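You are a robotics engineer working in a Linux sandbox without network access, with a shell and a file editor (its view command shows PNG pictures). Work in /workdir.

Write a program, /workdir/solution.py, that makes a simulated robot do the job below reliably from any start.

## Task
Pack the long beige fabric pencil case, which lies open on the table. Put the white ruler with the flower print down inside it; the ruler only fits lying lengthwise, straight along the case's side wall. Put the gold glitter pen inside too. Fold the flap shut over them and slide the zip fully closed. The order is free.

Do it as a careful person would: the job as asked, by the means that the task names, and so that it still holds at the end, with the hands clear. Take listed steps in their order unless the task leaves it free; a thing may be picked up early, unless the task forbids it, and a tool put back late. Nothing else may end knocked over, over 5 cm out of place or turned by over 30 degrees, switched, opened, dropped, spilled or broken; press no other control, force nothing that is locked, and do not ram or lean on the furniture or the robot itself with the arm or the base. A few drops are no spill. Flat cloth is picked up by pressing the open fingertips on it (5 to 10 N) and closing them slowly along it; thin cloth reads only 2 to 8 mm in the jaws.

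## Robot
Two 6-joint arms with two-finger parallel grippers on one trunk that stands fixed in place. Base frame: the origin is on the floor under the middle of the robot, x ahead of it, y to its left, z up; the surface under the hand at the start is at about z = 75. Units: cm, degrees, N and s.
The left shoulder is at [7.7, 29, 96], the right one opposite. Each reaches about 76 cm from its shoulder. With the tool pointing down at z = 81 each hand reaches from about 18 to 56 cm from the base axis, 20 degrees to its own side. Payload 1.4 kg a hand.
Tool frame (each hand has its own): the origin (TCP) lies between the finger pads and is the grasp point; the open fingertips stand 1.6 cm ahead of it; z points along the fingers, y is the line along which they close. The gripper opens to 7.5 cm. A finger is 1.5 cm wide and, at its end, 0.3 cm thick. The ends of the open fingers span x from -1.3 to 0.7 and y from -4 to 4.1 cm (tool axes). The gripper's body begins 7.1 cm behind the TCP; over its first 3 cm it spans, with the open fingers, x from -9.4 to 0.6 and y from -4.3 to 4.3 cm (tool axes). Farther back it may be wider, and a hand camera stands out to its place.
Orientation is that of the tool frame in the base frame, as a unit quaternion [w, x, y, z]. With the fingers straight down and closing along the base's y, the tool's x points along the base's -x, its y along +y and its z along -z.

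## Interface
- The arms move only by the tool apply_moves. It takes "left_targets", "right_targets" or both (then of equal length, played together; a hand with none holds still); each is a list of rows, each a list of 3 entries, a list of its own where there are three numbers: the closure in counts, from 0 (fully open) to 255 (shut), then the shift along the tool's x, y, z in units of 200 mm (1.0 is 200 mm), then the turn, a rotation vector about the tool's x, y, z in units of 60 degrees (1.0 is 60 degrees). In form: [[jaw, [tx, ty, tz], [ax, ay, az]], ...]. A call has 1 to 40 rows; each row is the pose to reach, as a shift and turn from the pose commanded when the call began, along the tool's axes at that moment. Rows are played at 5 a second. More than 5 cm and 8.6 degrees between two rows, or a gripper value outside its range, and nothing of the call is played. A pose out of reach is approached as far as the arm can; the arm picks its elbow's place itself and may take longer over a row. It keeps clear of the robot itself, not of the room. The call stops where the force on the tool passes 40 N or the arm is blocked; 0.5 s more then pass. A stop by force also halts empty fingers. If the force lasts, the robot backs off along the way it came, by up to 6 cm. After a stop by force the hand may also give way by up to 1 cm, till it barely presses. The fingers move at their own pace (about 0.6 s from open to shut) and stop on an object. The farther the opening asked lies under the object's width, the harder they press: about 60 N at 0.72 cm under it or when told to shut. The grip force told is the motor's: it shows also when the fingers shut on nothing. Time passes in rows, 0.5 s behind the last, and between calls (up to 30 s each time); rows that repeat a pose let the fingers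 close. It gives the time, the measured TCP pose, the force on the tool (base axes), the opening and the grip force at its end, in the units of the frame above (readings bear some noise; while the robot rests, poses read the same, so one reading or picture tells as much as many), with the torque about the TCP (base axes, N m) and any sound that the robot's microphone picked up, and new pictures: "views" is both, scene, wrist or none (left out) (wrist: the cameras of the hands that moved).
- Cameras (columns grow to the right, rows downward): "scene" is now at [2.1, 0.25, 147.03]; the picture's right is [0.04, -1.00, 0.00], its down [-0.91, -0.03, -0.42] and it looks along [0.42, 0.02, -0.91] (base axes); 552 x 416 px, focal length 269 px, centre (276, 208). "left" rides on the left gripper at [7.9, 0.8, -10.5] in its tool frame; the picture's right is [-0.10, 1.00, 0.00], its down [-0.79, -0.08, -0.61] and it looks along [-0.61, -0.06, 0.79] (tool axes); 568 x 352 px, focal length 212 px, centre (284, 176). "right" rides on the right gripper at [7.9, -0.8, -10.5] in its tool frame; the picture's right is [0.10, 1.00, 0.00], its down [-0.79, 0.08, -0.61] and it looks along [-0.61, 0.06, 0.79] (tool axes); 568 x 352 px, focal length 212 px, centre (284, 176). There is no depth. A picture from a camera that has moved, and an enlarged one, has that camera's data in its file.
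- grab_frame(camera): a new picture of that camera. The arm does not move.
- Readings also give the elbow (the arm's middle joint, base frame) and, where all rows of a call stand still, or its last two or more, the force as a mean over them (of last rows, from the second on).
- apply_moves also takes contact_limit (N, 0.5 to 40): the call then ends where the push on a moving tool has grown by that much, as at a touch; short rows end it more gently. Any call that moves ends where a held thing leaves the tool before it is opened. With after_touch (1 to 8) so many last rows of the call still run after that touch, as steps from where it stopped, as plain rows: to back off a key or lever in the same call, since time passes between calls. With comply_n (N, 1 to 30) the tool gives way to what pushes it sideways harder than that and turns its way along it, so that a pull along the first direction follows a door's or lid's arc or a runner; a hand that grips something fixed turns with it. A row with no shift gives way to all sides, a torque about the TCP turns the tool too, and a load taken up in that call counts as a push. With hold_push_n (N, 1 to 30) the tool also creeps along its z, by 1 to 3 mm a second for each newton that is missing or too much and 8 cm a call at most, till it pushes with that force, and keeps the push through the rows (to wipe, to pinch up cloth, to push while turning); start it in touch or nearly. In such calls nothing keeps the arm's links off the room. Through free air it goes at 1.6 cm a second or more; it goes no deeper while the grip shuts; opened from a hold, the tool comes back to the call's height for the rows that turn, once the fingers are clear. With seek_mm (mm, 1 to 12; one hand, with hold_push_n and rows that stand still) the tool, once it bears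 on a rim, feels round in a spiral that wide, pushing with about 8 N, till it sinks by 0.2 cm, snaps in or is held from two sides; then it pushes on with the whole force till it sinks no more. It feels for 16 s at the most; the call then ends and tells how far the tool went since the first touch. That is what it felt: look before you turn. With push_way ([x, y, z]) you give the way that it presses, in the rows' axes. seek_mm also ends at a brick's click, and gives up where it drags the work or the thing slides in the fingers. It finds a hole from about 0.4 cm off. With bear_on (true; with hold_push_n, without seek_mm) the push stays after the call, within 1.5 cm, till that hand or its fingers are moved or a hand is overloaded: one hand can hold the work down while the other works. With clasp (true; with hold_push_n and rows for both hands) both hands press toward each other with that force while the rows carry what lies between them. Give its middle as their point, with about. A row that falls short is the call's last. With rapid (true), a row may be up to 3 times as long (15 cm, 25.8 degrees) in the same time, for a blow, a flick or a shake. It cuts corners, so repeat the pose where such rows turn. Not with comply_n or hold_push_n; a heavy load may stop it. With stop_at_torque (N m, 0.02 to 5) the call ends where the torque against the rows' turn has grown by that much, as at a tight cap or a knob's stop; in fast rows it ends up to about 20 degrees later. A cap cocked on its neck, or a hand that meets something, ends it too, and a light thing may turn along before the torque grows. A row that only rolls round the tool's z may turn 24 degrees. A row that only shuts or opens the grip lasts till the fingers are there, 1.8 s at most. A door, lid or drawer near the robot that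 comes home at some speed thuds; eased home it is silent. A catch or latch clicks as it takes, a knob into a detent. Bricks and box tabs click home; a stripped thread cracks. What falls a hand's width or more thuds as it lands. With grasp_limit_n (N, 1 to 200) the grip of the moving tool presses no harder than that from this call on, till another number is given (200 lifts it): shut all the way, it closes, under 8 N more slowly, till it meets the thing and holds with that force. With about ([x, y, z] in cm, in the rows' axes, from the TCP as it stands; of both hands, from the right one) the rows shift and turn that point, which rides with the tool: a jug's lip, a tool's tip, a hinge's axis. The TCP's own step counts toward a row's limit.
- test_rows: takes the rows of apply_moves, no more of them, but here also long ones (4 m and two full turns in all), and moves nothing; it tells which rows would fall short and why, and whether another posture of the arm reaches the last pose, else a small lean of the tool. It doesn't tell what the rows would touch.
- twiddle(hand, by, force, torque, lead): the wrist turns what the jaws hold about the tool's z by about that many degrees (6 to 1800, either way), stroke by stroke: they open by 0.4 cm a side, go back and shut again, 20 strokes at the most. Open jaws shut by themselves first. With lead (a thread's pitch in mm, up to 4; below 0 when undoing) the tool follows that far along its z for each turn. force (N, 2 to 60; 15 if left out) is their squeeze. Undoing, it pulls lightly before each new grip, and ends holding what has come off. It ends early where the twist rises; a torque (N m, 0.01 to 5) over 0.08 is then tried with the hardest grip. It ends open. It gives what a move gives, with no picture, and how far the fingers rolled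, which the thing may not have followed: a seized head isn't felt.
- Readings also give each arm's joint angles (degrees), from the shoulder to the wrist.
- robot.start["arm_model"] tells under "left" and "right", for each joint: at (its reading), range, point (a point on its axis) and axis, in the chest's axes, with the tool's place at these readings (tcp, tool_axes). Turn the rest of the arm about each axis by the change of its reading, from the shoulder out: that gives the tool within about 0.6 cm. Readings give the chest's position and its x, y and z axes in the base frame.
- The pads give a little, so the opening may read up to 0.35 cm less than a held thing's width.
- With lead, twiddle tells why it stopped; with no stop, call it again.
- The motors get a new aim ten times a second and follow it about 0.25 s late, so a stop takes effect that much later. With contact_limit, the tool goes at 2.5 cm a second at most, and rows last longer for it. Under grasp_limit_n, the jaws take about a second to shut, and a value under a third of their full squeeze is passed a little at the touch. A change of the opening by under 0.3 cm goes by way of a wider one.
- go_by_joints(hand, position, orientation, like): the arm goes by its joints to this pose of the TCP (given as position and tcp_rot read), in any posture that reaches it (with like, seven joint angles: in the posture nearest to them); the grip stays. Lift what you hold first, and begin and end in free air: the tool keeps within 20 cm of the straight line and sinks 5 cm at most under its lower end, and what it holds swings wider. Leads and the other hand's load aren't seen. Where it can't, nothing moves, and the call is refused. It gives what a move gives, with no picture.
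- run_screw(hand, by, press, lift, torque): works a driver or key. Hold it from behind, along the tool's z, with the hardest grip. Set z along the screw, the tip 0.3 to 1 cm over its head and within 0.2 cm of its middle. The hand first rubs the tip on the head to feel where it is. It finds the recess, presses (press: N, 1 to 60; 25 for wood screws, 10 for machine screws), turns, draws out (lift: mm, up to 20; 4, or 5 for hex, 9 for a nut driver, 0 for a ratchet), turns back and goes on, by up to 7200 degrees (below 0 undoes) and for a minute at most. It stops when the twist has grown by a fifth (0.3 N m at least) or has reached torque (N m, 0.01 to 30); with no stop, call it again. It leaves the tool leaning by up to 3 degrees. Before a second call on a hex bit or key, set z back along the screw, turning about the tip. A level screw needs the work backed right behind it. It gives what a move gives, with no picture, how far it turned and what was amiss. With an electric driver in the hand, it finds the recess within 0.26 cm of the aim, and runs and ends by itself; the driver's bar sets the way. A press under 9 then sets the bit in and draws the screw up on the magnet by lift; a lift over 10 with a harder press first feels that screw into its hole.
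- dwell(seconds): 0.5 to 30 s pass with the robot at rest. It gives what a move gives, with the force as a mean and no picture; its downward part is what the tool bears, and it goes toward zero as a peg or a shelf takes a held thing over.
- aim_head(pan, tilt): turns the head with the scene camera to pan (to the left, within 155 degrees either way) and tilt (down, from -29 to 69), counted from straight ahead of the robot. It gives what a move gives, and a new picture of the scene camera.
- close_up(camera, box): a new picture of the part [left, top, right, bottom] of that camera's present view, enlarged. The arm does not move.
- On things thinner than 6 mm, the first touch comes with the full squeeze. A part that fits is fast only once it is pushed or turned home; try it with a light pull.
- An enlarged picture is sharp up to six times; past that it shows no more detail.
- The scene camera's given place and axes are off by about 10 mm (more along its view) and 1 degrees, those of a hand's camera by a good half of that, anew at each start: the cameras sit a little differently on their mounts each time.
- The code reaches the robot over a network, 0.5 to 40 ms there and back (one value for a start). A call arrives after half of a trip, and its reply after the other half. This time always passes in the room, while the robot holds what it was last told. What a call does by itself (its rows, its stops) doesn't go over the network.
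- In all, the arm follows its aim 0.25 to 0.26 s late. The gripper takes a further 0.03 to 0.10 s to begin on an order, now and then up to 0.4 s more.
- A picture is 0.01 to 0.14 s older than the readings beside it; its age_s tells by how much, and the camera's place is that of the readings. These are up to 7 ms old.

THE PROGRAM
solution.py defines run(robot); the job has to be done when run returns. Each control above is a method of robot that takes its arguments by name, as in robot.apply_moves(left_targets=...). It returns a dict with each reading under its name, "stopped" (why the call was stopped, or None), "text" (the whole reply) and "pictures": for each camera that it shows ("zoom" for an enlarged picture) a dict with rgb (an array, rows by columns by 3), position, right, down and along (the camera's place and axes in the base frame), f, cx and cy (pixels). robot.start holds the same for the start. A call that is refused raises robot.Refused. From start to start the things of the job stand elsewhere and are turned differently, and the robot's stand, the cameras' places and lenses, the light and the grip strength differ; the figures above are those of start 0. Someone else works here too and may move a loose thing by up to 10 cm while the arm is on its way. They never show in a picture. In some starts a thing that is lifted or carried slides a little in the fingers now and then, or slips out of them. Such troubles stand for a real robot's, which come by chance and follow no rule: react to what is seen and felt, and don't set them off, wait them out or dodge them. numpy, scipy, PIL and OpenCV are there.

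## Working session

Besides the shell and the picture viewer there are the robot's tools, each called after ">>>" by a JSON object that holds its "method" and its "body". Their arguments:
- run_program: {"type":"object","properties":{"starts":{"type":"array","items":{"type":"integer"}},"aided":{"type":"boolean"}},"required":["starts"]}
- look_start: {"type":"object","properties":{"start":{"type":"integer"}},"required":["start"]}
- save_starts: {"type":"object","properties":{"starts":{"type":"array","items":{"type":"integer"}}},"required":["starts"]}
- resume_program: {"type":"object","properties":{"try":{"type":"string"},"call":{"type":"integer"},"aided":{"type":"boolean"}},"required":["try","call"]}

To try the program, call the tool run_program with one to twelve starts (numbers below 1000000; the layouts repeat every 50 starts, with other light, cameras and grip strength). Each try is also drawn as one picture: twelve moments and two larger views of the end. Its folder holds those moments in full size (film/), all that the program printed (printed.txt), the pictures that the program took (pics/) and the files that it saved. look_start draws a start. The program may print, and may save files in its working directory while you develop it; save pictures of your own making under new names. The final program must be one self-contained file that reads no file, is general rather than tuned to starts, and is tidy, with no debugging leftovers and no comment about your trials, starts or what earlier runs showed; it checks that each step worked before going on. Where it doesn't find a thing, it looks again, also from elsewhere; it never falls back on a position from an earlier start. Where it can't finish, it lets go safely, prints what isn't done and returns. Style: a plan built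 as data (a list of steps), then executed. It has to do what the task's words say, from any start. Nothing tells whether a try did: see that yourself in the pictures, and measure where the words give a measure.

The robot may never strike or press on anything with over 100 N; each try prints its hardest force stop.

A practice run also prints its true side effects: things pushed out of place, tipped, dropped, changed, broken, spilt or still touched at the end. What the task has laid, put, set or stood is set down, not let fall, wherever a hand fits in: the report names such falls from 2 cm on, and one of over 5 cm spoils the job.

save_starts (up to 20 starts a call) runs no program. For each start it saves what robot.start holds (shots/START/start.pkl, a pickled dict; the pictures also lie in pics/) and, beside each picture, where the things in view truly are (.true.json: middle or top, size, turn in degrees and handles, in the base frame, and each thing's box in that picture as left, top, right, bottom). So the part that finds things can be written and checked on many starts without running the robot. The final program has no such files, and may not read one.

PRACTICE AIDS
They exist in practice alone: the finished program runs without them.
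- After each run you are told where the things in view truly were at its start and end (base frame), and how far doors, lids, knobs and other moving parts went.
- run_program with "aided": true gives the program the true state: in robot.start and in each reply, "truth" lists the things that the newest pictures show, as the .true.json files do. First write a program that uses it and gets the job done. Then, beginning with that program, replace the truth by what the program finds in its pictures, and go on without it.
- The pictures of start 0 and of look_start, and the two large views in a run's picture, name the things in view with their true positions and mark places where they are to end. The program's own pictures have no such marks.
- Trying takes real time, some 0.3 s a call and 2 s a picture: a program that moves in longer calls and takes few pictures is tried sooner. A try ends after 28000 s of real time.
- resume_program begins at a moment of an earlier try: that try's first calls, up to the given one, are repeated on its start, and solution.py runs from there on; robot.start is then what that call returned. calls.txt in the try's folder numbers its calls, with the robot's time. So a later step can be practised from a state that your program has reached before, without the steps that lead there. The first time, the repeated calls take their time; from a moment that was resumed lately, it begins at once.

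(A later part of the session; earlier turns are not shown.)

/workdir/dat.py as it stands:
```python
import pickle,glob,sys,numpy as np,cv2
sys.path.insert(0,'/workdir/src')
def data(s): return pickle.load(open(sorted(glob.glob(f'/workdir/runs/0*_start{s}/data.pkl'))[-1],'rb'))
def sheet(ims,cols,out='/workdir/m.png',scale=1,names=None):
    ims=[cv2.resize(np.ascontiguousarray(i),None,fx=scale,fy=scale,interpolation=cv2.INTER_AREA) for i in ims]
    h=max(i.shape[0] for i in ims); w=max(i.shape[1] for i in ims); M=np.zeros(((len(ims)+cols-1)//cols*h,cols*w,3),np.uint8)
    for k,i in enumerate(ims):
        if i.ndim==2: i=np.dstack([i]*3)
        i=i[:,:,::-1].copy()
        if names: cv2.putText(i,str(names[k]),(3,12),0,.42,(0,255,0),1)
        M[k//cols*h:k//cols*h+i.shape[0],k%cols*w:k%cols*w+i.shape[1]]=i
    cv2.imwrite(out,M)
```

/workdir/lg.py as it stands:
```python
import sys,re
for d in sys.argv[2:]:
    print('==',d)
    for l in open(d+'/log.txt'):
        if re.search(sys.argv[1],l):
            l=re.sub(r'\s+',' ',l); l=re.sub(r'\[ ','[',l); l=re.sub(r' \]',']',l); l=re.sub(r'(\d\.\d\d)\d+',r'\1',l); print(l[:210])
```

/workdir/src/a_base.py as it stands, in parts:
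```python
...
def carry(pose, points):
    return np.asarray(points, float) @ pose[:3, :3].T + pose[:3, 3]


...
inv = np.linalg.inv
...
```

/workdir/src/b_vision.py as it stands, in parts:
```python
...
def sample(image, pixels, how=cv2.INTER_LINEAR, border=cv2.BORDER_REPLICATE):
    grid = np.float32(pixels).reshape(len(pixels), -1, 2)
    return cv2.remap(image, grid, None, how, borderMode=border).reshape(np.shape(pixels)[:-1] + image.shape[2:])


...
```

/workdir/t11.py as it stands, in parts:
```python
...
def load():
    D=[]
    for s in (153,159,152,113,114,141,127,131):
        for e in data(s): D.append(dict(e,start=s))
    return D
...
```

```bash
cd /workdir && python lg.py 'stretch|held|pinched|drawn|tugged|zipped|holder|slider|stop|null|>>' runs/026_start152 runs/026_start153 runs/026_start128 | sed 's/ flap -0.0//; s/ l gap/ g/; s/ r gap/ g/' | cut -c1-150 | awk '/^==/{n=0} {if(n++<32)print}'
```

```text
== runs/026_start152
 slider -7.20 true -7.45 sign 0.07 0.01 
 slider -7.20 true -7.45 sign 0.06 0.01 
stretch -7.2 0.5 hold 8 room 2.6 right 5 [lean -30 -0 cam 180] holder 15 [lean 15 29 cam 142] 
 [121s] held [7.69 -0.3 3.65] g 0.00 miss [0.52 -0.25 1.76] | case [-0.21 -1.01 0.01] -2 t0 zip 16.0 
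 [132s] pinched [-7.09 -0.14 3.94] g 0.45 miss [0.15 -0.02 0.47] | case [-0.03 -0.59 0.07] -1 t0 zip 15.98 
 holder [7.98 0.18 3.73] F [-1.2 1.4 8.2] drawer F [-1.9 -1.7 3.7] 
 [135s] drawn [-0.88 -0.15 3.96] g 0.45 miss [-0.59 -1.31 0.47] | case [0.16 -0.71 0.07] -1 t0 zip 9.96 
 holder [8.07 0.08 3.73] F [-2.3 2.5 9.1] drawer F [-5.5 -7.1 3.8] 
 [136s] tugged [0.83 -0.18 4.] g 0.45 miss [-0.46 -1.14 0.51] | case [0.16 -0.71 0.07] -1 t0 zip 8.29 
 holder [8.09 0.05 3.73] F [-2.3 2.1 8.4] drawer F [-6.3 -8. 3.5] 
 [144s] zipped g 7.52 miss [-0.29 -0.03 -0.25] zip 7.94 
 slider 0.80 true 0.61 sign 0.08 0.01 
stretch 0.8 9.4 hold -8 room 2.8 left 20 [lean -0 -0 cam 180] holder 12 [lean -45 -34 cam 121] 
 [173s] held [-7.71 0.49 3.85] g 0.00 miss [0.18 0.51 1.81] | case [0.69 -0.29 0.08] -1 t0 zip 7.94 
 [186s] pinched [0.78 -0.05 3.91] g 0.47 miss [0.03 -0.04 0.53] | case [0.42 -0.61 0.12] -1 t0 zip 7.98 
 holder [-8.11 0.22 3.84] F [-2.1 -3.2 5.6] drawer F [-2.4 1.1 3.6] 
 [190s] drawn [8.81 -0.1 3.86] g 0.47 miss [-0.21 -0.51 0.47] | case [7.63 -0.78 0.12] 0 t0 zip 7.44 
 holder [-8.19 -0.12 2.61] F [-0.8 -0.2 3.7] drawer F [-7. 0.4 1.5] 
 [191s] tugged [9.24 -0.13 3.86] g 0.47 miss [-0.23 -0.6 0.47] | case [8.08 -0.73 0.12] -1 t0 zip 7.44 
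 holder [-8.2 -0.11 2.6] F [-1.7 -1.7 2.5] drawer F [-7.3 0.5 2.] 
 before stop [39.4, 0.81, 79.01] [-1.5, -1.0, 2.0] 
 >> stopped in row 1 (left hand): the force on the tool changed by as much as was asked; the commanded pose now lies on the row's line, as far along a
 provoked the left arm stopped short: stopped in row 1 (left hand): the force on the tool changed by as much as was asked; the commanded pose now lies
 after stop [39.49, 0.8, 79.07] [-0.1, -0.3, 1.3] 
 after null move [39.49, 0.8, 79.07] [-0.2, -0.5, 0.3] 
 [200s] zipped g 7.47 miss [0. 0. 0.] zip 7.44 
 slider 2.00 true 1.11 sign 0.08 0.01 
stretch 2.0 9.4 hold -8 room 2.8 left 17 [lean -0 -0 cam 180] holder 13 [lean -30 30 cam -107] 
 [235s] held [-7.47 -0.74 4.15] g 0.01 miss [0.64 0.38 1.79] | case [0.75 -0.91 -0.] -1 t0 zip 7.44 
 [246s] pinched [2.04 -0.29 3.84] g 0.40 miss [0.26 -0.12 0.46] | case [0.31 -0.74 0.08] -2 t0 zip 7.44 
 holder [-7.84 -0.44 4.26] F [-1.5 -0.6 4.5] drawer F [-4.5 1.8 1.3] 
== runs/026_start153
 slider -7.10 true -7.45 sign 0.08 0.00 
 slider -7.05 true -7.45 sign 0.08 0.00 
stretch -7.1 0.5 hold 8 room 3.0 left -8 [lean -40 -8 cam 173] holder 17 [lean 14 -14 cam -121] 
 [114s] held [7.49 -0.41 3.65] g 0.00 miss [-0.02 0.28 1.79] | case [0.36 1.12 -0.04] 1 t0 zip 16.0 
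 [125s] pinched [-6.81 0.26 3.92] g 0.37 miss [0.22 -0.13 0.51] | case [0.19 1.29 -0.03] 1 t0 zip 15.98 
 holder [7.4 -0.18 3.67] F [-3.8 -1.7 6.6] drawer F [3.7 -0.9 2.9] 
 [129s] drawn [0.1 0.37 4.04] g 0.37 miss [0.34 0.5 0.62] | case [0.19 1.29 -0.03] 1 t0 zip 9.31 
 holder [7.41 -0.11 3.64] F [-2.6 -1.7 6.5] drawer F [-7.8 5.5 1.5] 
 [130s] tugged [0.89 0.4 4.04] g 0.37 miss [0.37 0.35 0.63] | case [0.19 1.39 -0.03] 1 t0 zip 8.55 
 holder [7.41 -0.1 3.64] F [-2.9 -2.2 6.3] drawer F [-6.5 6. 2.3] 
 [139s] zipped g 7.51 miss [-0.15 -0.2 -0.04] zip 8.31 
 slider 0.40 true 0.24 sign 0.09 0.00 
 slider 0.35 true 0.24 sign 0.09 0.00 
stretch 0.3 9.4 hold -8 room 2.8 right 4 [lean 10 -0 cam 180] holder 15 [lean -29 -15 cam -43] 
 [201s] held [-7.06 0.11 3.59] g 0.00 miss [0.42 -0.62 1.77] | case [1.04 2.06 0.04] -0 t0 zip 8.31 
 [216s] pinched [0.25 0.45 4.16] g 0.47 miss [0.45 0.1 0.5] | case [0.76 1.23 0.1] -0 t0 zip 8.32 
 holder [-7.39 -0.78 3.64] F [-0.1 0.6 4.8] drawer F [4.5 1.5 2.1] 
 [220s] drawn [8.65 0.38 4.18] g 0.47 miss [0.39 0.71 0.51] | case [8.86 1.04 0.1] 1 t0 zip 8.24 
 holder [-7.49 -1.03 2.62] F [1. -0.6 3.2] drawer F [8.5 2.6 1.5] 
 [221s] tugged [9.26 0.37 4.16] g 0.47 miss [0.38 0.7 0.49] | case [9.47 0.95 0.1] 1 t0 zip 8.24 
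 holder [-7.5 -1.04 2.6] F [0.8 -0.6 3.3] drawer F [7.4 1.9 0.4] 
 before stop [54.54, 3.03, 79.88] [0.0, -1.1, 2.4] 
 >> stopped in row 1 (right hand): the force on the tool changed by as much as was asked; the commanded pose now lies on the row's line, as far along 
 provoked the right arm stopped short: stopped in row 1 (right hand): the force on the tool changed by as much as was asked; the commanded pose now li
 after stop [54.61, 2.92, 80.03] [-0.5, 0.3, -0.8] 
 after null move [54.61, 2.92, 80.02] [0.1, -0.2, 0.1] 
 [231s] zipped g 7.47 miss [0. 0. 0.] zip 8.24 
 slider 0.60 true 0.31 sign 0.09 0.00 
stretch 0.6 9.4 hold -8 room 2.9 right 15 [lean 10 -0 cam 180] holder 15 [lean -29 -15 cam -43] 
 [276s] held [-7.58 0.22 4.52] g 0.00 miss [0.52 -0.11 1.75] | case [0.75 1.13 0.74] 1 t6 zip 8.24 
 [288s] pinched [0.51 0.29 4.31] g 0.45 miss [0.29 0.1 0.53] | case [0.59 1.03 0.26] -0 t0 zip 8.24 
== runs/026_start128
 slider -7.20 true -7.45 sign 0.09 0.00 
 slider -7.20 true -7.45 sign 0.09 0.00 
stretch -7.2 0.5 hold 8 room 2.3 left 15 [lean 10 -0 cam -0] holder -2 [lean -0 56 cam -180] 
 [122s] held [7.04 -1.17 3.82] g 0.01 miss [0.68 1.08 1.76] | case [-0.45 -1.07 -0.24] -0 t0 flap 9.1 zip 16.0 
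 [135s] pinched [-7.36 0.02 4.] g 0.45 miss [0.14 -0.05 0.51] | case [-0.19 0.07 -0.13] 1 t0 flap 7.8 zip 16.0 
 holder [7.34 0.23 3.96] F [-1.9 -0.9 5.5] drawer F [-4.9 3.6 1.7] 
 [139s] drawn [-0.6 0.23 4.07] g 0.45 miss [1.03 -0.43 0.59] | case [-0.19 0.07 -0.13] 1 t0 flap 7.8 zip 9.38 
 holder [7.34 0.21 3.96] F [-0.2 -1.4 6.4] drawer F [5.7 -1.6 1.2] 
 [140s] tugged [0.2 0.26 4.06] g 0.45 miss [1.16 -0.49 0.58] | case [-0.19 0.07 -0.13] 1 t0 flap 7.8 zip 8.61 
 holder [7.34 0.21 3.96] F [-1.3 -1.8 5.8] drawer F [5.2 -2.7 0.6] 
 [148s] zipped g 7.53 miss [-0.19 0.16 -0.22] flap 7.7 zip 8.61 
 slider 0.05 true -0.06 sign 0.08 0.00 
 slider 0.10 true -0.06 sign 0.08 0.01 
stretch 0.1 9.4 hold -8 room 2.5 left 3 [lean 0 -8 cam -0] holder 10 [lean -21 57 cam 17] 
 [188s] held [-7.71 -0.3 3.72] g 0.02 miss [0.2 0.41 1.83] | case [-0.33 -0.04 0.] 0 t0 flap 7.6 zip 8.61 
 [197s] pinched [0.11 0.02 4.01] g 0.47 miss [-0.01 -0.01 0.54] | case [-0.25 -0.04 -0.05] 1 t0 flap 5.9 zip 8.61 
 holder [-7.63 -0.46 3.65] F [-2.1 -1.7 4.3] drawer F [-0.9 0.7 3.4] 
 [202s] drawn [7.73 0.25 4.11] g 0.47 miss [1.57 -0.48 0.65] | case [-0.25 -0.04 -0.05] 1 t0 flap 5.1 zip 1.2 
 holder [-7.59 -0.47 3.66] F [-1.5 -0.9 5.1] drawer F [4.4 -1.8 2.8] 
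 [203s] tugged [8.68 0.31 4.1] g 0.47 miss [2.1 -0.61 0.65] | case [-0.25 -0.04 -0.05] 1 t0 flap 4.4 zip 0.32 
 holder [-7.58 -0.47 3.65] F [-1.8 -0.7 4.4] drawer F [5.7 -1.2 0.9] 
 before stop [46.44, 1.77, 80.0] [-1.1, -0.5, 3.4] 
 >> stopped in row 1 (left hand): the force on the tool changed by as much as was asked; the commanded pose now lies on the row's line, as far along a
 provoked the left arm stopped short: stopped in row 1 (left hand): the force on the tool changed by as much as was asked; the commanded pose now lies
 after stop [46.41, 1.76, 80.17] [0.5, 0.6, -0.4] 
 after null move [46.41, 1.76, 80.17] [-0.2, -0.2, -0.5] 
 [214s] zipped g 7.49 miss [0. 0. 0.] flap 4.2 zip 0.31 
 slider 8.30 true 8.24 sign 0.03 0.01 
```

```bash
cd /workdir && python lg.py 'station|squeezed|pressed|^flap|Trying' runs/026_start128 runs/026_start136 | cut -c1-150;  python lg.py 'stretch|held|pinched|tugged|holder|slider|squeezed|pressed|^flap|>>|sight' runs/026_start142 | sed 's/ flap -0.0//; s/ l gap/ g/; s/ r gap/ g/' | cut -c1-150 | awk 'NR<24 || (NR>62 && NR<84)'
```

```text
== runs/026_start128
flap False 0.76 eye [2.08 -14.08 18.91] 
station 20.0 left [-180. 0. 0.] 
 [84s] squeezed l gap 4.72 miss [0.16 -0.23 0.] | case [-0.6 0.08 -0.27] 1 t0 flap 25.6 zip 16.0 
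 [95s] pressed l gap 0.01 miss [0.13 -0.08 0.31] | case [-0.6 0.08 -0.27] 1 t0 flap 7.2 zip 16.0 
flap True 1.02 eye [2.52 -14.34 19.19] 
flap True 1.02 eye [2.07 -14.2 19.17] 
flap False 1.05 eye [1.25 -14.48 19.18] 
flap True 1.04 eye [2.06 -13.91 18.71] 
flap True 1.04 eye [2.04 -13.93 18.72] 
flap True 1.01 eye [1.71 -14.24 18.95] 
== runs/026_start136
flap False 0.31 eye [-2.09 -15.33 19.49] 
station 10.0 left [-177. 0. 31.] 
 [95s] squeezed l gap 4.73 miss [0.12 0.06 -0.09] | case [0.55 1.2 -0.04] -3 t0 flap 2.6 zip 16.0 
 [106s] pressed l gap 0.00 miss [0.18 0.01 0.53] | case [0.55 1.2 -0.04] -3 t0 flap -0.0 zip 16.0 
flap False 1.01 eye [-1.8 -14.86 19.23] 
Trying to fold the flap shut: the flap is not shut 
flap True 1.0 eye [-2.62 -15.19 19.56] 
flap True 0.99 eye [-1.95 -15.21 18.6] 
flap True 1.01 eye [-2.55 -15.07 19.44] 
flap False 1.01 eye [-2.06 -15.74 21.58] 
flap False 1.0 eye [-1.99 -15.24 20.97] 
station 10.0 left [-177. 0. 31.] 
 [265s] squeezed l gap 4.71 miss [-0.06 -0.09 0.19] | case [0.47 1.44 -0.14] -1 t0 flap -0.0 zip 0.0 
 [278s] pressed l gap 0.01 miss [0.12 -0.23 0.59] | case [0.47 1.44 -0.14] -1 t0 flap -0.0 zip 0.0 
flap True 0.98 eye [-2. -15.12 19.23] 
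flap True 0.98 eye [-2.19 -15.25 19.29] 
== runs/026_start142
 sight case r q 0.93 change [0.11 -0.09 -0.02] [0.18 -0.65 0.8] err [-0.06 0.84 0.02] 
flap False 0.31 eye [0.92 15.62 19.01] 
 sight case r q 0.98 change [-0.07 -0.06 0.1] [0.46 -0.82 -0.52] err [0. 0.9 -0.09] 
 [89s] squeezed g 4.70 miss [-0.07 0.03 -0.15] | case [0.01 0.79 -0.08] -0 t0 flap 1.1 zip 16.0 
 [100s] pressed g 0.00 miss [-0.04 0.15 0.13] | case [0.01 0.79 -0.08] -0 t0 zip 16.0 
 sight case r q 0.99 change [-0.07 -0.09 -0.15] [-0.12 -0.29 -0.34] err [0.08 0.88 0.07] 
flap True 1.07 eye [0.86 15.44 19.24] 
 slider 8.40 true -7.45 sign 0.02 0.01 
 sight case r q 1.00 change [0.02 0.03 0.] [-0.11 -0.33 0.07] err [0.06 0.85 0.07] 
flap True 1.07 eye [0.83 15.43 19.1] 
 slider 8.40 true -7.45 sign 0.02 0.01 
stretch 8.4 9.4 hold -8 room 4.7 right 4 [lean -10 -0 cam 180] holder 11 [lean 0 -56 cam 0] 
 sight case l q 0.96 change [0.01 -0.35 -0.06] [-0.04 0.19 -0.76] err [0.02 1.21 0.13] 
 [125s] held [-7.77 0.28 4.29] g 0.02 miss [0.11 -0.33 1.8] | case [0.03 1.21 0.13] 1 t0 zip 16.0 
 >> None ['right hand out of reach, approached as far as the arm can: row 38 (row 38: the arm would meet the other arm; short by 0.6 cm and 3.0 degree
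 sight case r q 1.00 change [-0.02 0.66 0.07] [-0.01 0. 1.24] err [0.06 0.55 0.06] 
 [142s] pinched [8.45 0.3 3.56] g 0.00 miss [-0.13 -0.26 0.45] | case [0.06 0.23 0.06] -3 t0 zip 16.0 
 holder [-7.75 -0.22 4.22] F [-1.7 0.9 5.4] drawer F [-2. -2.3 5.1] 
Trying to close the zip: the fingers missed the slider 
 sight case r q 0.99 change [0.09 -0.25 -0.07] [-0.06 -0.28 0.26] err [-0.09 1.01 0.07] 
flap True 1.08 eye [0.74 15.96 19.07] 
 slider 8.40 true -7.40 sign 0.02 0.01 
 sight case r q 0.99 change [-0.27 -0.06 0.16] [-0.02 -0.11 -1.48] err [0.14 0.97 -0.11] 
 [354s] held [-7.52 -0.24 3.69] g 0.00 miss [0.08 0.43 1.76] | case [0.14 0.97 -0.11] 1 t0 zip 9.91 
 sight case l q 0.99 change [0.41 0.08 0.08] [-0.07 -0.33 0.86] err [-0.25 0.88 -0.18] 
 [364s] pinched [-1.38 0.19 3.73] g 0.44 miss [0.09 -0.24 0.52] | case [-0.26 0.89 -0.19] 1 t0 zip 9.91 
 holder [-7.94 -0.24 3.6] F [-2.3 -0.5 5.5] drawer F [1.6 -1.2 3.3] 
 holder [-7.94 -0.24 3.6] F [-1.5 0.4 5.8] drawer F [6.5 -6.7 1.5] 
 [366s] tugged [0.13 0.35 3.78] g 0.45 miss [1.05 -0.76 0.59] | case [-0.26 0.89 -0.19] 1 t0 zip 8.48 
 holder [-7.93 -0.23 3.6] F [-1.8 0. 5.8] drawer F [3.8 -3.4 0.8] 
 sight case r q 0.99 change [0.11 0.32 -0.26] [-0.11 -0.21 0.22] err [-0.08 0.98 0.07] 
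flap True 1.09 eye [0.41 15.44 20.02] 
 slider 0.25 true 0.08 sign 0.04 0.02 
stretch 0.2 3.5 hold -8 room 2.6 left 8 [lean 0 -8 cam -0] holder 12 [lean -34 45 cam 25] 
 sight case r q 1.00 change [-0.22 0.02 0.16] [-0.04 0.03 -1.71] err [0.1 0.97 -0.09] 
 [398s] held [-7.47 -0.35 3.72] g 0.01 miss [0.08 0.55 1.8] | case [0.13 0.88 -0.1] 1 t0 zip 8.47 
 sight case l q 0.99 change [0.35 0.06 -0.] [-0.05 -0.19 0.82] err [-0.2 0.81 -0.09] 
 [411s] pinched [-0.05 0.16 3.8] g 0.47 miss [0.23 -0.26 0.58] | case [-0.21 0.82 -0.09] 1 t0 zip 8.44 
 holder [-7.85 -0.35 3.71] F [-2.3 -0.2 6.8] drawer F [-0.4 0.9 2.8] 
 holder [-7.83 -0.36 3.72] F [-1.4 -0.8 4.3] drawer F [7.5 -6.5 0.7] 
 [414s] tugged [3.23 0.39 3.88] g 0.48 miss [0.79 -0.71 0.67] | case [-0.21 0.82 -0.09] 1 t0 zip 5.24 
 holder [-7.83 -0.36 3.72] F [-1.9 -0.5 6.1] drawer F [4.7 -3.8 0.7] 
 sight case r q 0.98 change [-0.04 -0.09 -0.18] [-0.1 -0.39 -0.11] err [-0.16 0.9 0.09] 
```

```bash
cd /workdir && cat > t15.py <<'EOF'
from dat import *
from b_vision import *
def rect(e,z=4.3,cell=0.04,Y=2.4,X=10.4):
    g=np.mgrid[-Y:Y:cell,-X:X:cell]; P=np.dstack([g[1],-g[0],np.full(g[0].shape,z)])
    c=carry(inv(e['cam'])@e['pose'],P); u=c[...,:2]/c[...,2:]*e['f']+e.get('centre',[283.5,175.5])
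    return sample(e['rgb'],u,border=cv2.BORDER_CONSTANT)
if __name__=='__main__':
    ims=[];names=[]
    for s,ks in ((142,(0,3,5,8)),(128,(0,2,4)),(136,(0,2)),(153,(0,)),(152,(0,)),(131,(0,))):
        L=pickle.load(open(f'runs/026_start{s}/log.pkl','rb')); S=[e for e in L if e['kind']=='slider']
        for k in ks:
            if k<len(S): e=S[k]; ims.append(rect(e)); names.append(f"{s} {k} x {e['x']:.1f} true {8.55-e['zip']:.1f}")
        if s in (128,136,142): e=L[0]; ims.append(rect(e)); names.append(f'{s} open')
    sheet(ims,3,names=names)
EOF
python t15.py
```

```text
(no output)
```

View /workdir/m.png

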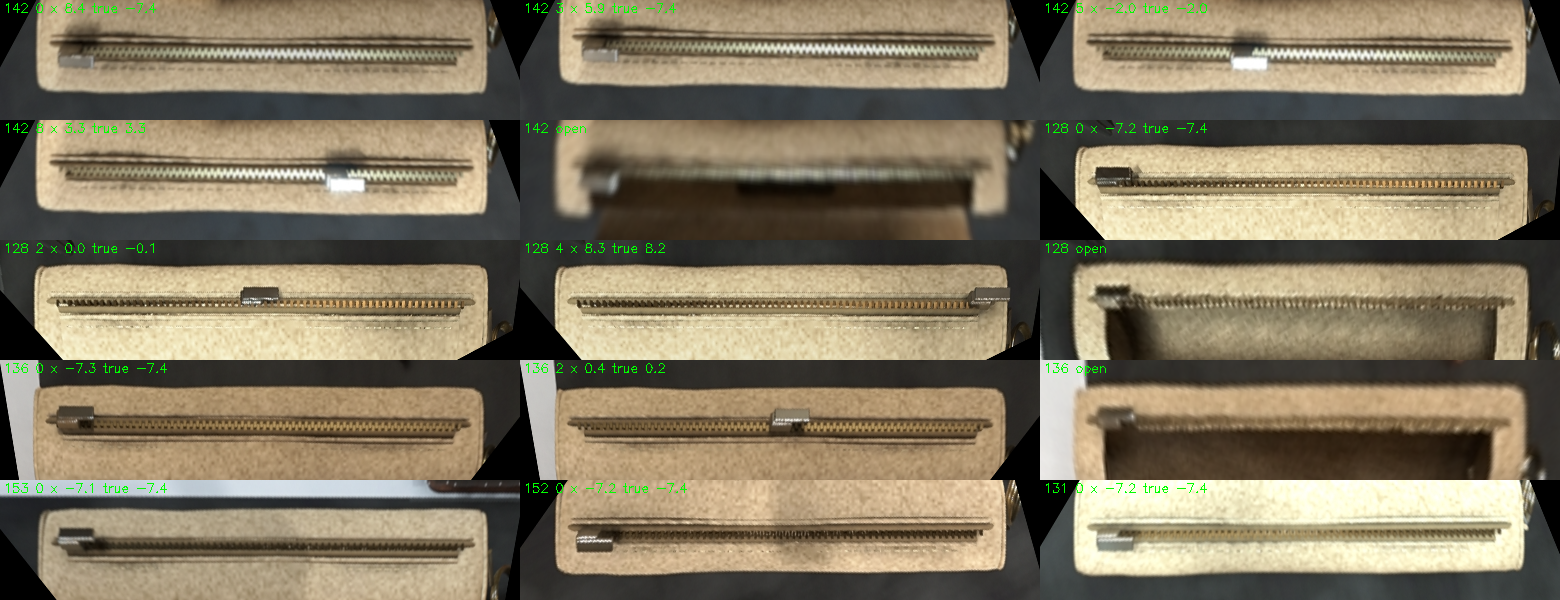

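```bash
cd /workdir; ls; wc -l src/*.py; cat build.py; cat src/a_base.py src/c_arm.py
```

```text
ba.pkl
ba.py
ba2.pkl
ba2.py
build.py
dat.py
ev.py
ev2.py
ex1.py
ex10.py
ex11.py
ex12.py
ex2.py
ex3.py
ex4.py
ex5.py
ex6.py
ex7.py
ex8.py
ex9.py
fin.py
fin2.py
fingers.pkl
fr.py
lay.py
laytab.py
lg.py
lib0.py
m.png
m2.png
mont.py
ov.py
pics
plot.py
reach.py
reach2.py
runs
shots
shp.py
solution.py
src
src_v1
src_v2
start0
t1.py
t10.py
t11.py
t12.py
t13.py
t14.py
t15.py
t2.py
t3.py
t4.py
t5.py
t6.py
t7.py
t8.py
t9.py
tab.py
views.pkl
  103 src/a_base.py
  265 src/b_vision.py
  165 src/c_arm.py
  162 src/d_find.py
  175 src/e_carry.py
   70 src/f_pack.py
  199 src/g_close.py
   57 src/h_run.py
   64 src/z_dev.py
 1260 total
import sys,re,glob
final='final' in sys.argv
parts=sorted(glob.glob('/workdir/src/[a-y]_*.py'))+([] if final else ['/workdir/src/z_dev.py'])
out=[]
for p in parts:
    s=open(p).read()
    if not p.endswith('a_base.py'): s='\n'.join(l for l in s.split('\n') if not re.match(r'from ([a-y]_\w+ import \*|scipy)',l))
    if final: s='\n'.join(l for l in s.split('\n') if not l.endswith('# DEV'))
    out.append(s.strip('\n'))
open('/workdir/solution.py','w').write('\n\n\n'.join(out)+'\n')
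import collections
import contextlib
import itertools

import cv2
import numpy as np
from scipy.ndimage import gaussian_filter
from scipy.optimize import least_squares
from scipy.spatial.distance import cdist
from scipy.spatial.transform import Rotation

DESK = 75.0
TIP = 1.6


def shift(x=0.0, y=0.0, z=0.0):
    pose = np.eye(4)
    pose[:3, 3] = x, y, z
    return pose


def turn(x=0.0, y=0.0, z=0.0):
    """The pose turned by this rotation vector, in degrees."""
    pose = np.eye(4)
    pose[:3, :3] = cv2.Rodrigues(np.radians([float(x), float(y), float(z)]))[0]
    return pose


def frame(position, axes):
    pose = shift(*position)
    pose[:3, :3] = axes
    return pose


def carry(pose, points):
    return np.asarray(points, float) @ pose[:3, :3].T + pose[:3, 3]


def rotation_vector(pose):
    return Rotation.from_matrix(pose[:3, :3]).as_rotvec(degrees=True)


inv = np.linalg.inv
norm = np.linalg.norm


def apart(a, b):
    """Distance and angle between two poses."""
    return norm(a[:3, 3] - b[:3, 3]), norm(rotation_vector(inv(a) @ b))


SIDES = {'left': 1, 'right': -1}
UPPER_ARM, FOREARM, ELBOW_BEND, WRIST_LINK = 26.4, 25.22, 13.76, 7.4
WRIST = np.array([-4.4, 0.0, -16.63])
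UP = np.array([0.0, 0.0, 1.0])


def arm_root(side):
    return np.array([6.0, 30.0 * SIDES[side], 96.0])


def solve(side, pose):
    """The joint angles (heading, shoulder, elbow, pitch, yaw, roll) that bring the tool to this pose."""
    wrist = carry(pose, WRIST) - arm_root(side)
    heading = np.arctan2(wrist[1], wrist[0])
    out = np.array([np.cos(heading), np.sin(heading), 0.0])
    x, y, z = pose[:3, :3].T
    yaw = np.arcsin(np.clip(z[1] * out[0] - z[0] * out[1], -1, 1))
    slope = np.arctan2(z @ out, z[2]) % (2 * np.pi)
    far, high = wrist @ out - 2 - WRIST_LINK * np.sin(slope), wrist[2] - WRIST_LINK * np.cos(slope)
    span = np.hypot(far, high)
    bend = np.arccos(np.clip((span ** 2 - UPPER_ARM ** 2 - FOREARM ** 2) / (2 * UPPER_ARM * FOREARM), -1, 1))
    shoulder = np.arctan2(far, high) - np.arctan2(FOREARM * np.sin(bend), UPPER_ARM + FOREARM * np.cos(bend))
    elbow = bend + np.radians(ELBOW_BEND)
    across = out * np.cos(slope) - UP * np.sin(slope)
    return np.degrees([heading, shoulder, elbow, slope - shoulder - elbow, yaw, np.arctan2(y @ across, x @ across)])


def forearm(side, q):
    """The pose of the forearm's far end at these joint angles."""
    heading, shoulder, elbow = q[:3]
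    pose = shift(*arm_root(side)) @ turn(z=heading) @ shift(x=2) @ turn(y=shoulder) @ shift(z=UPPER_ARM)
    return pose @ turn(y=elbow - ELBOW_BEND) @ shift(z=FOREARM)


def place(side, q):
    """The tool's pose at these joint angles."""
    pitch, yaw, roll = q[3:]
    return forearm(side, q) @ turn(y=pitch + ELBOW_BEND) @ shift(z=WRIST_LINK) @ turn(x=-yaw) @ turn(z=-roll) @ shift(*-WRIST)


def between(a, b, step, angle):
    """Evenly spaced poses from a (left out) to b."""
    distance, twist = apart(a, b)
    count = int(max(distance / step, twist / angle)) + 1
    vector = rotation_vector(inv(a) @ b)
    return [frame(a[:3, 3] + t * (b[:3, 3] - a[:3, 3]), (a @ turn(*(t * vector)))[:3, :3])
            for t in np.arange(1, count + 1) / count]


def hand(x, y, z, pitch=0):
    """The tool pointing down with its fingertips here and its camera toward -x; pitch lowers the camera."""
    return shift(x, y, z) @ turn(y=180 - pitch) @ shift(z=-TIP)
from b_vision import *


class Trouble(Exception):
    """A step went wrong in a way that a new try may mend."""


def require(condition, trouble):
    if not condition:
        raise Trouble(trouble)


class Arm:
    """One arm. Its poses are true ones: those of the joint readings plus their measured offsets."""

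    PLAY = np.array([0.22, 0.56, 0.40, 0.22, 0.27, 0.26])
    HOUSING = np.array([[x, y, z] for x, z in ((-9.4, -7.1), (0.6, -7.1), (7, -8), (10.5, -10)) for y in (-4.3, 0, 4.3)])

    BALLS = np.array([[0, 0, 0.6, 1.0], [-1.2, 0, -2, 2.0], [-2, 0, -4.5, 3.0], [-4.4, 0, -13, 4.0], [-4.4, 0, -18, 5.0],
                      [3, 0, -12, 2.5], [8.5, 0, -10.5, 3.0]] + [[x, y, -8.6, 2.8] for x in (-7, -2) for y in (-2, 2)])

    def __init__(self, robot, side):
        self.robot, self.side, self.reply = robot, side, robot.start
        self.offsets, self.mount = np.zeros(6), MOUNTS[side]
        self.jaw = 0
        self.load, self.held, self.width = None, None, None
        self.forget_command()
        self.goal = self.pose

    def forget_command(self):
        self.command, self.slack, self.drift = self.read, np.zeros(6), np.zeros(6)

    @property
    def read(self):
        w, x, y, z = self.reply[self.side + '_tcp_rot']
        return frame(self.reply[self.side + '_position'], Rotation.from_quat([x, y, z, w]).as_matrix())

    @property
    def angles(self):
        return solve(self.side, self.read)

    @property
    def pose(self):
        return place(self.side, self.angles + self.offsets)

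    @property
    def gap(self):
        return self.reply[self.side + '_finger_gap']

    @property
    def holds(self):
        return self.load is not None and abs(self.gap - self.width) < min(0.4, 0.6 * self.width)

    def joints(self, pose):
        return solve(self.side, pose) - self.offsets

    def ease(self, poses):
        """The room (up to 20) that these poses leave to the joints' limits and the trunk; -inf if it is too little."""
        q = np.array([self.joints(pose) for pose in poses])
        trunk = min((carry(pose, [WRIST, self.mount[:3, 3]])[:, 0] - [21, 19]).min() for pose in poses)
        room = min(q[:, 2].min() - 31, 165 - q[:, 2].max(), ([88, 88, 118] - abs(q[:, 3:])).min(), 4 * trunk)
        return min(room, 20) if room >= 4 else -np.inf

    def height(self, pose):
        """How high over the desk the lowest part of the hand and its load is in this pose."""
        parts = [self.HOUSING, fingers(self.gap)] + ([carry(self.held, CORNERS[self.load])] if self.load else [])
        return carry(pose, np.vstack(parts))[:, 2].min() - DESK

    def balls(self, pose):
        """Balls (x, y, z, radius) that enclose the hand and the forearm in this pose."""
        lower = carry(forearm(self.side, self.joints(pose)), np.outer([0, -6, -12, -18], UP))
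        return np.r_[np.c_[carry(pose, self.BALLS[:, :3]), self.BALLS[:, 3]], np.c_[lower, np.full(4, 4.5)]]

    def send(self, commands, **options):
        """Plays the commanded poses as rows."""
        for first in range(0, len(commands), 40):
            part = commands[first:first + 40]
            steps = [inv(self.command) @ pose for pose in part]
            rows = [[self.jaw, (step[:3, 3] / 20).tolist(), (rotation_vector(step) / 60).tolist()] for step in steps]
            self.reply = self.robot.apply_moves(**{self.side + '_targets': rows}, **options)
            self.command = part[-1]
            if self.reply['stopped'] or 'out of reach' in self.reply['text']:
                print('   >>', self.reply['stopped'], [l[:230] for l in self.reply['text'].split('\n') if 'reach' in l])  # DEV
                self.forget_command()
                distance, angle = apart(self.read, commands[-1])
                if self.reply['stopped'] or distance > 2 or angle > 5:
                    self.goal = self.pose
                    raise Trouble(f'the {self.side} arm stopped short: {self.reply["stopped"] or "out of reach"}')

    def follow(self, path, free=True):
        """Follows the poses, leading each joint by its friction. In free air it learns what lag is left."""
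        q, commands, last = self.angles, [], self.command
        for pose in path:
            before, q = q, self.joints(pose)
            self.slack = np.clip(self.slack + np.sign(q - before) * np.maximum(abs(q - before) - 0.06, 0) / 0.08, -1, 1)
            command = place(self.side, q + self.PLAY * self.slack + self.drift)
            commands += between(last, command, 4.8, 8.4)
            last = command
        self.goal = path[-1]
        self.send(commands)
        if free:
            self.drift += np.clip(np.where(abs(self.slack) > 0.9, 0.6, 0.3) * (q - self.angles), -0.5, 0.5)

    def line(self, *poses, step=2.0, free=True):
        """Goes straight from pose to pose."""
        self.follow([p for a, b in zip((self.goal,) + poses, poses) for p in between(a, b, step, 3 * step)], free)

    def miss(self):
        """Where the fingertips are, from where they should be."""
        return carry(self.pose, [0, 0, TIP]) - carry(self.goal, [0, 0, TIP])

    def correct(self, within=0.12):
        """Corrects until the fingertips are this near to where they should be."""
        for _ in range(3):
            if norm(self.miss()) > within or apart(self.pose, self.goal)[1] > 4 * within:
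                self.follow([self.goal])

    def settle(self, pose, within=0.12, step=2.0):
        self.line(pose, step=step)
        self.correct(within)

    def press(self, depth, limit):
        """Goes down, by the limit at most, until the command lies this deep under what the fingertips meet."""
        while self.miss()[2] < depth - 0.1 and limit > 0:
            step = min(depth - self.miss()[2], limit)
            self.line(shift(z=-step) @ self.goal, step=0.5, free=False)
            limit -= step

    def travel(self, pose):
        """A long move: the joints turn evenly, the TCP keeps as straight as the reach allows, and nothing swings low."""
        here, q0, q1 = self.pose, solve(self.side, self.pose), solve(self.side, pose)
        count = int(max(apart(here, pose)[0] / 3.5, abs(q1 - q0).max() / 6)) + 1

        def on_way(t, straightness):
            swung = place(self.side, q0 + t * (q1 - q0))
            bent = shift(*straightness * ((1 - t) * here + t * pose - swung)[:3, 3]) @ swung
            return shift(z=max((1 - t) * self.height(here) + t * self.height(pose) - self.height(bent), 0)) @ bent

        paths = [[on_way(t, straightness) for t in np.arange(1, count + 1) / count] for straightness in (1, 0.5, 0)]
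        self.follow(max(paths, key=lambda path: min(40, *(solve(self.side, pose)[2] for pose in path))))

    def park(self):
        """Goes out to its own side, clear of the desk, the other arm and the scene camera's view."""
        sign = SIDES[self.side]
        pose = shift(20, 50 * sign, 94) @ turn(z=45 * sign) @ hand(0, 0, 0)
        if apart(self.pose, pose)[0] > 5:
            self.aim_jaws(7.5)
            self.travel(pose)

    def aim_jaws(self, gap):
        """Sets the opening that the next move will ask for."""
        self.jaw = int(round(255 * (1 - min(gap, 7.5) / 7.5)))

    def grip(self, gap, force=None):
        """Sets the jaws to this opening; a force limits how hard they then press."""
        self.aim_jaws(gap)
        self.send([self.command] * 3, **({'grasp_limit_n': force} if force else {}))

    def picture(self):
        return self.robot.grab_frame(camera=self.side)['pictures'][self.side]

    def look(self, box=None):
        """The hand camera's view, or a close-up of it, without the gripper and its load."""
        picture = self.robot.close_up(camera=self.side, box=box)['pictures']['zoom'] if box else self.picture()
        return hand_view(picture, self.pose, self.mount, self.gap)
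```

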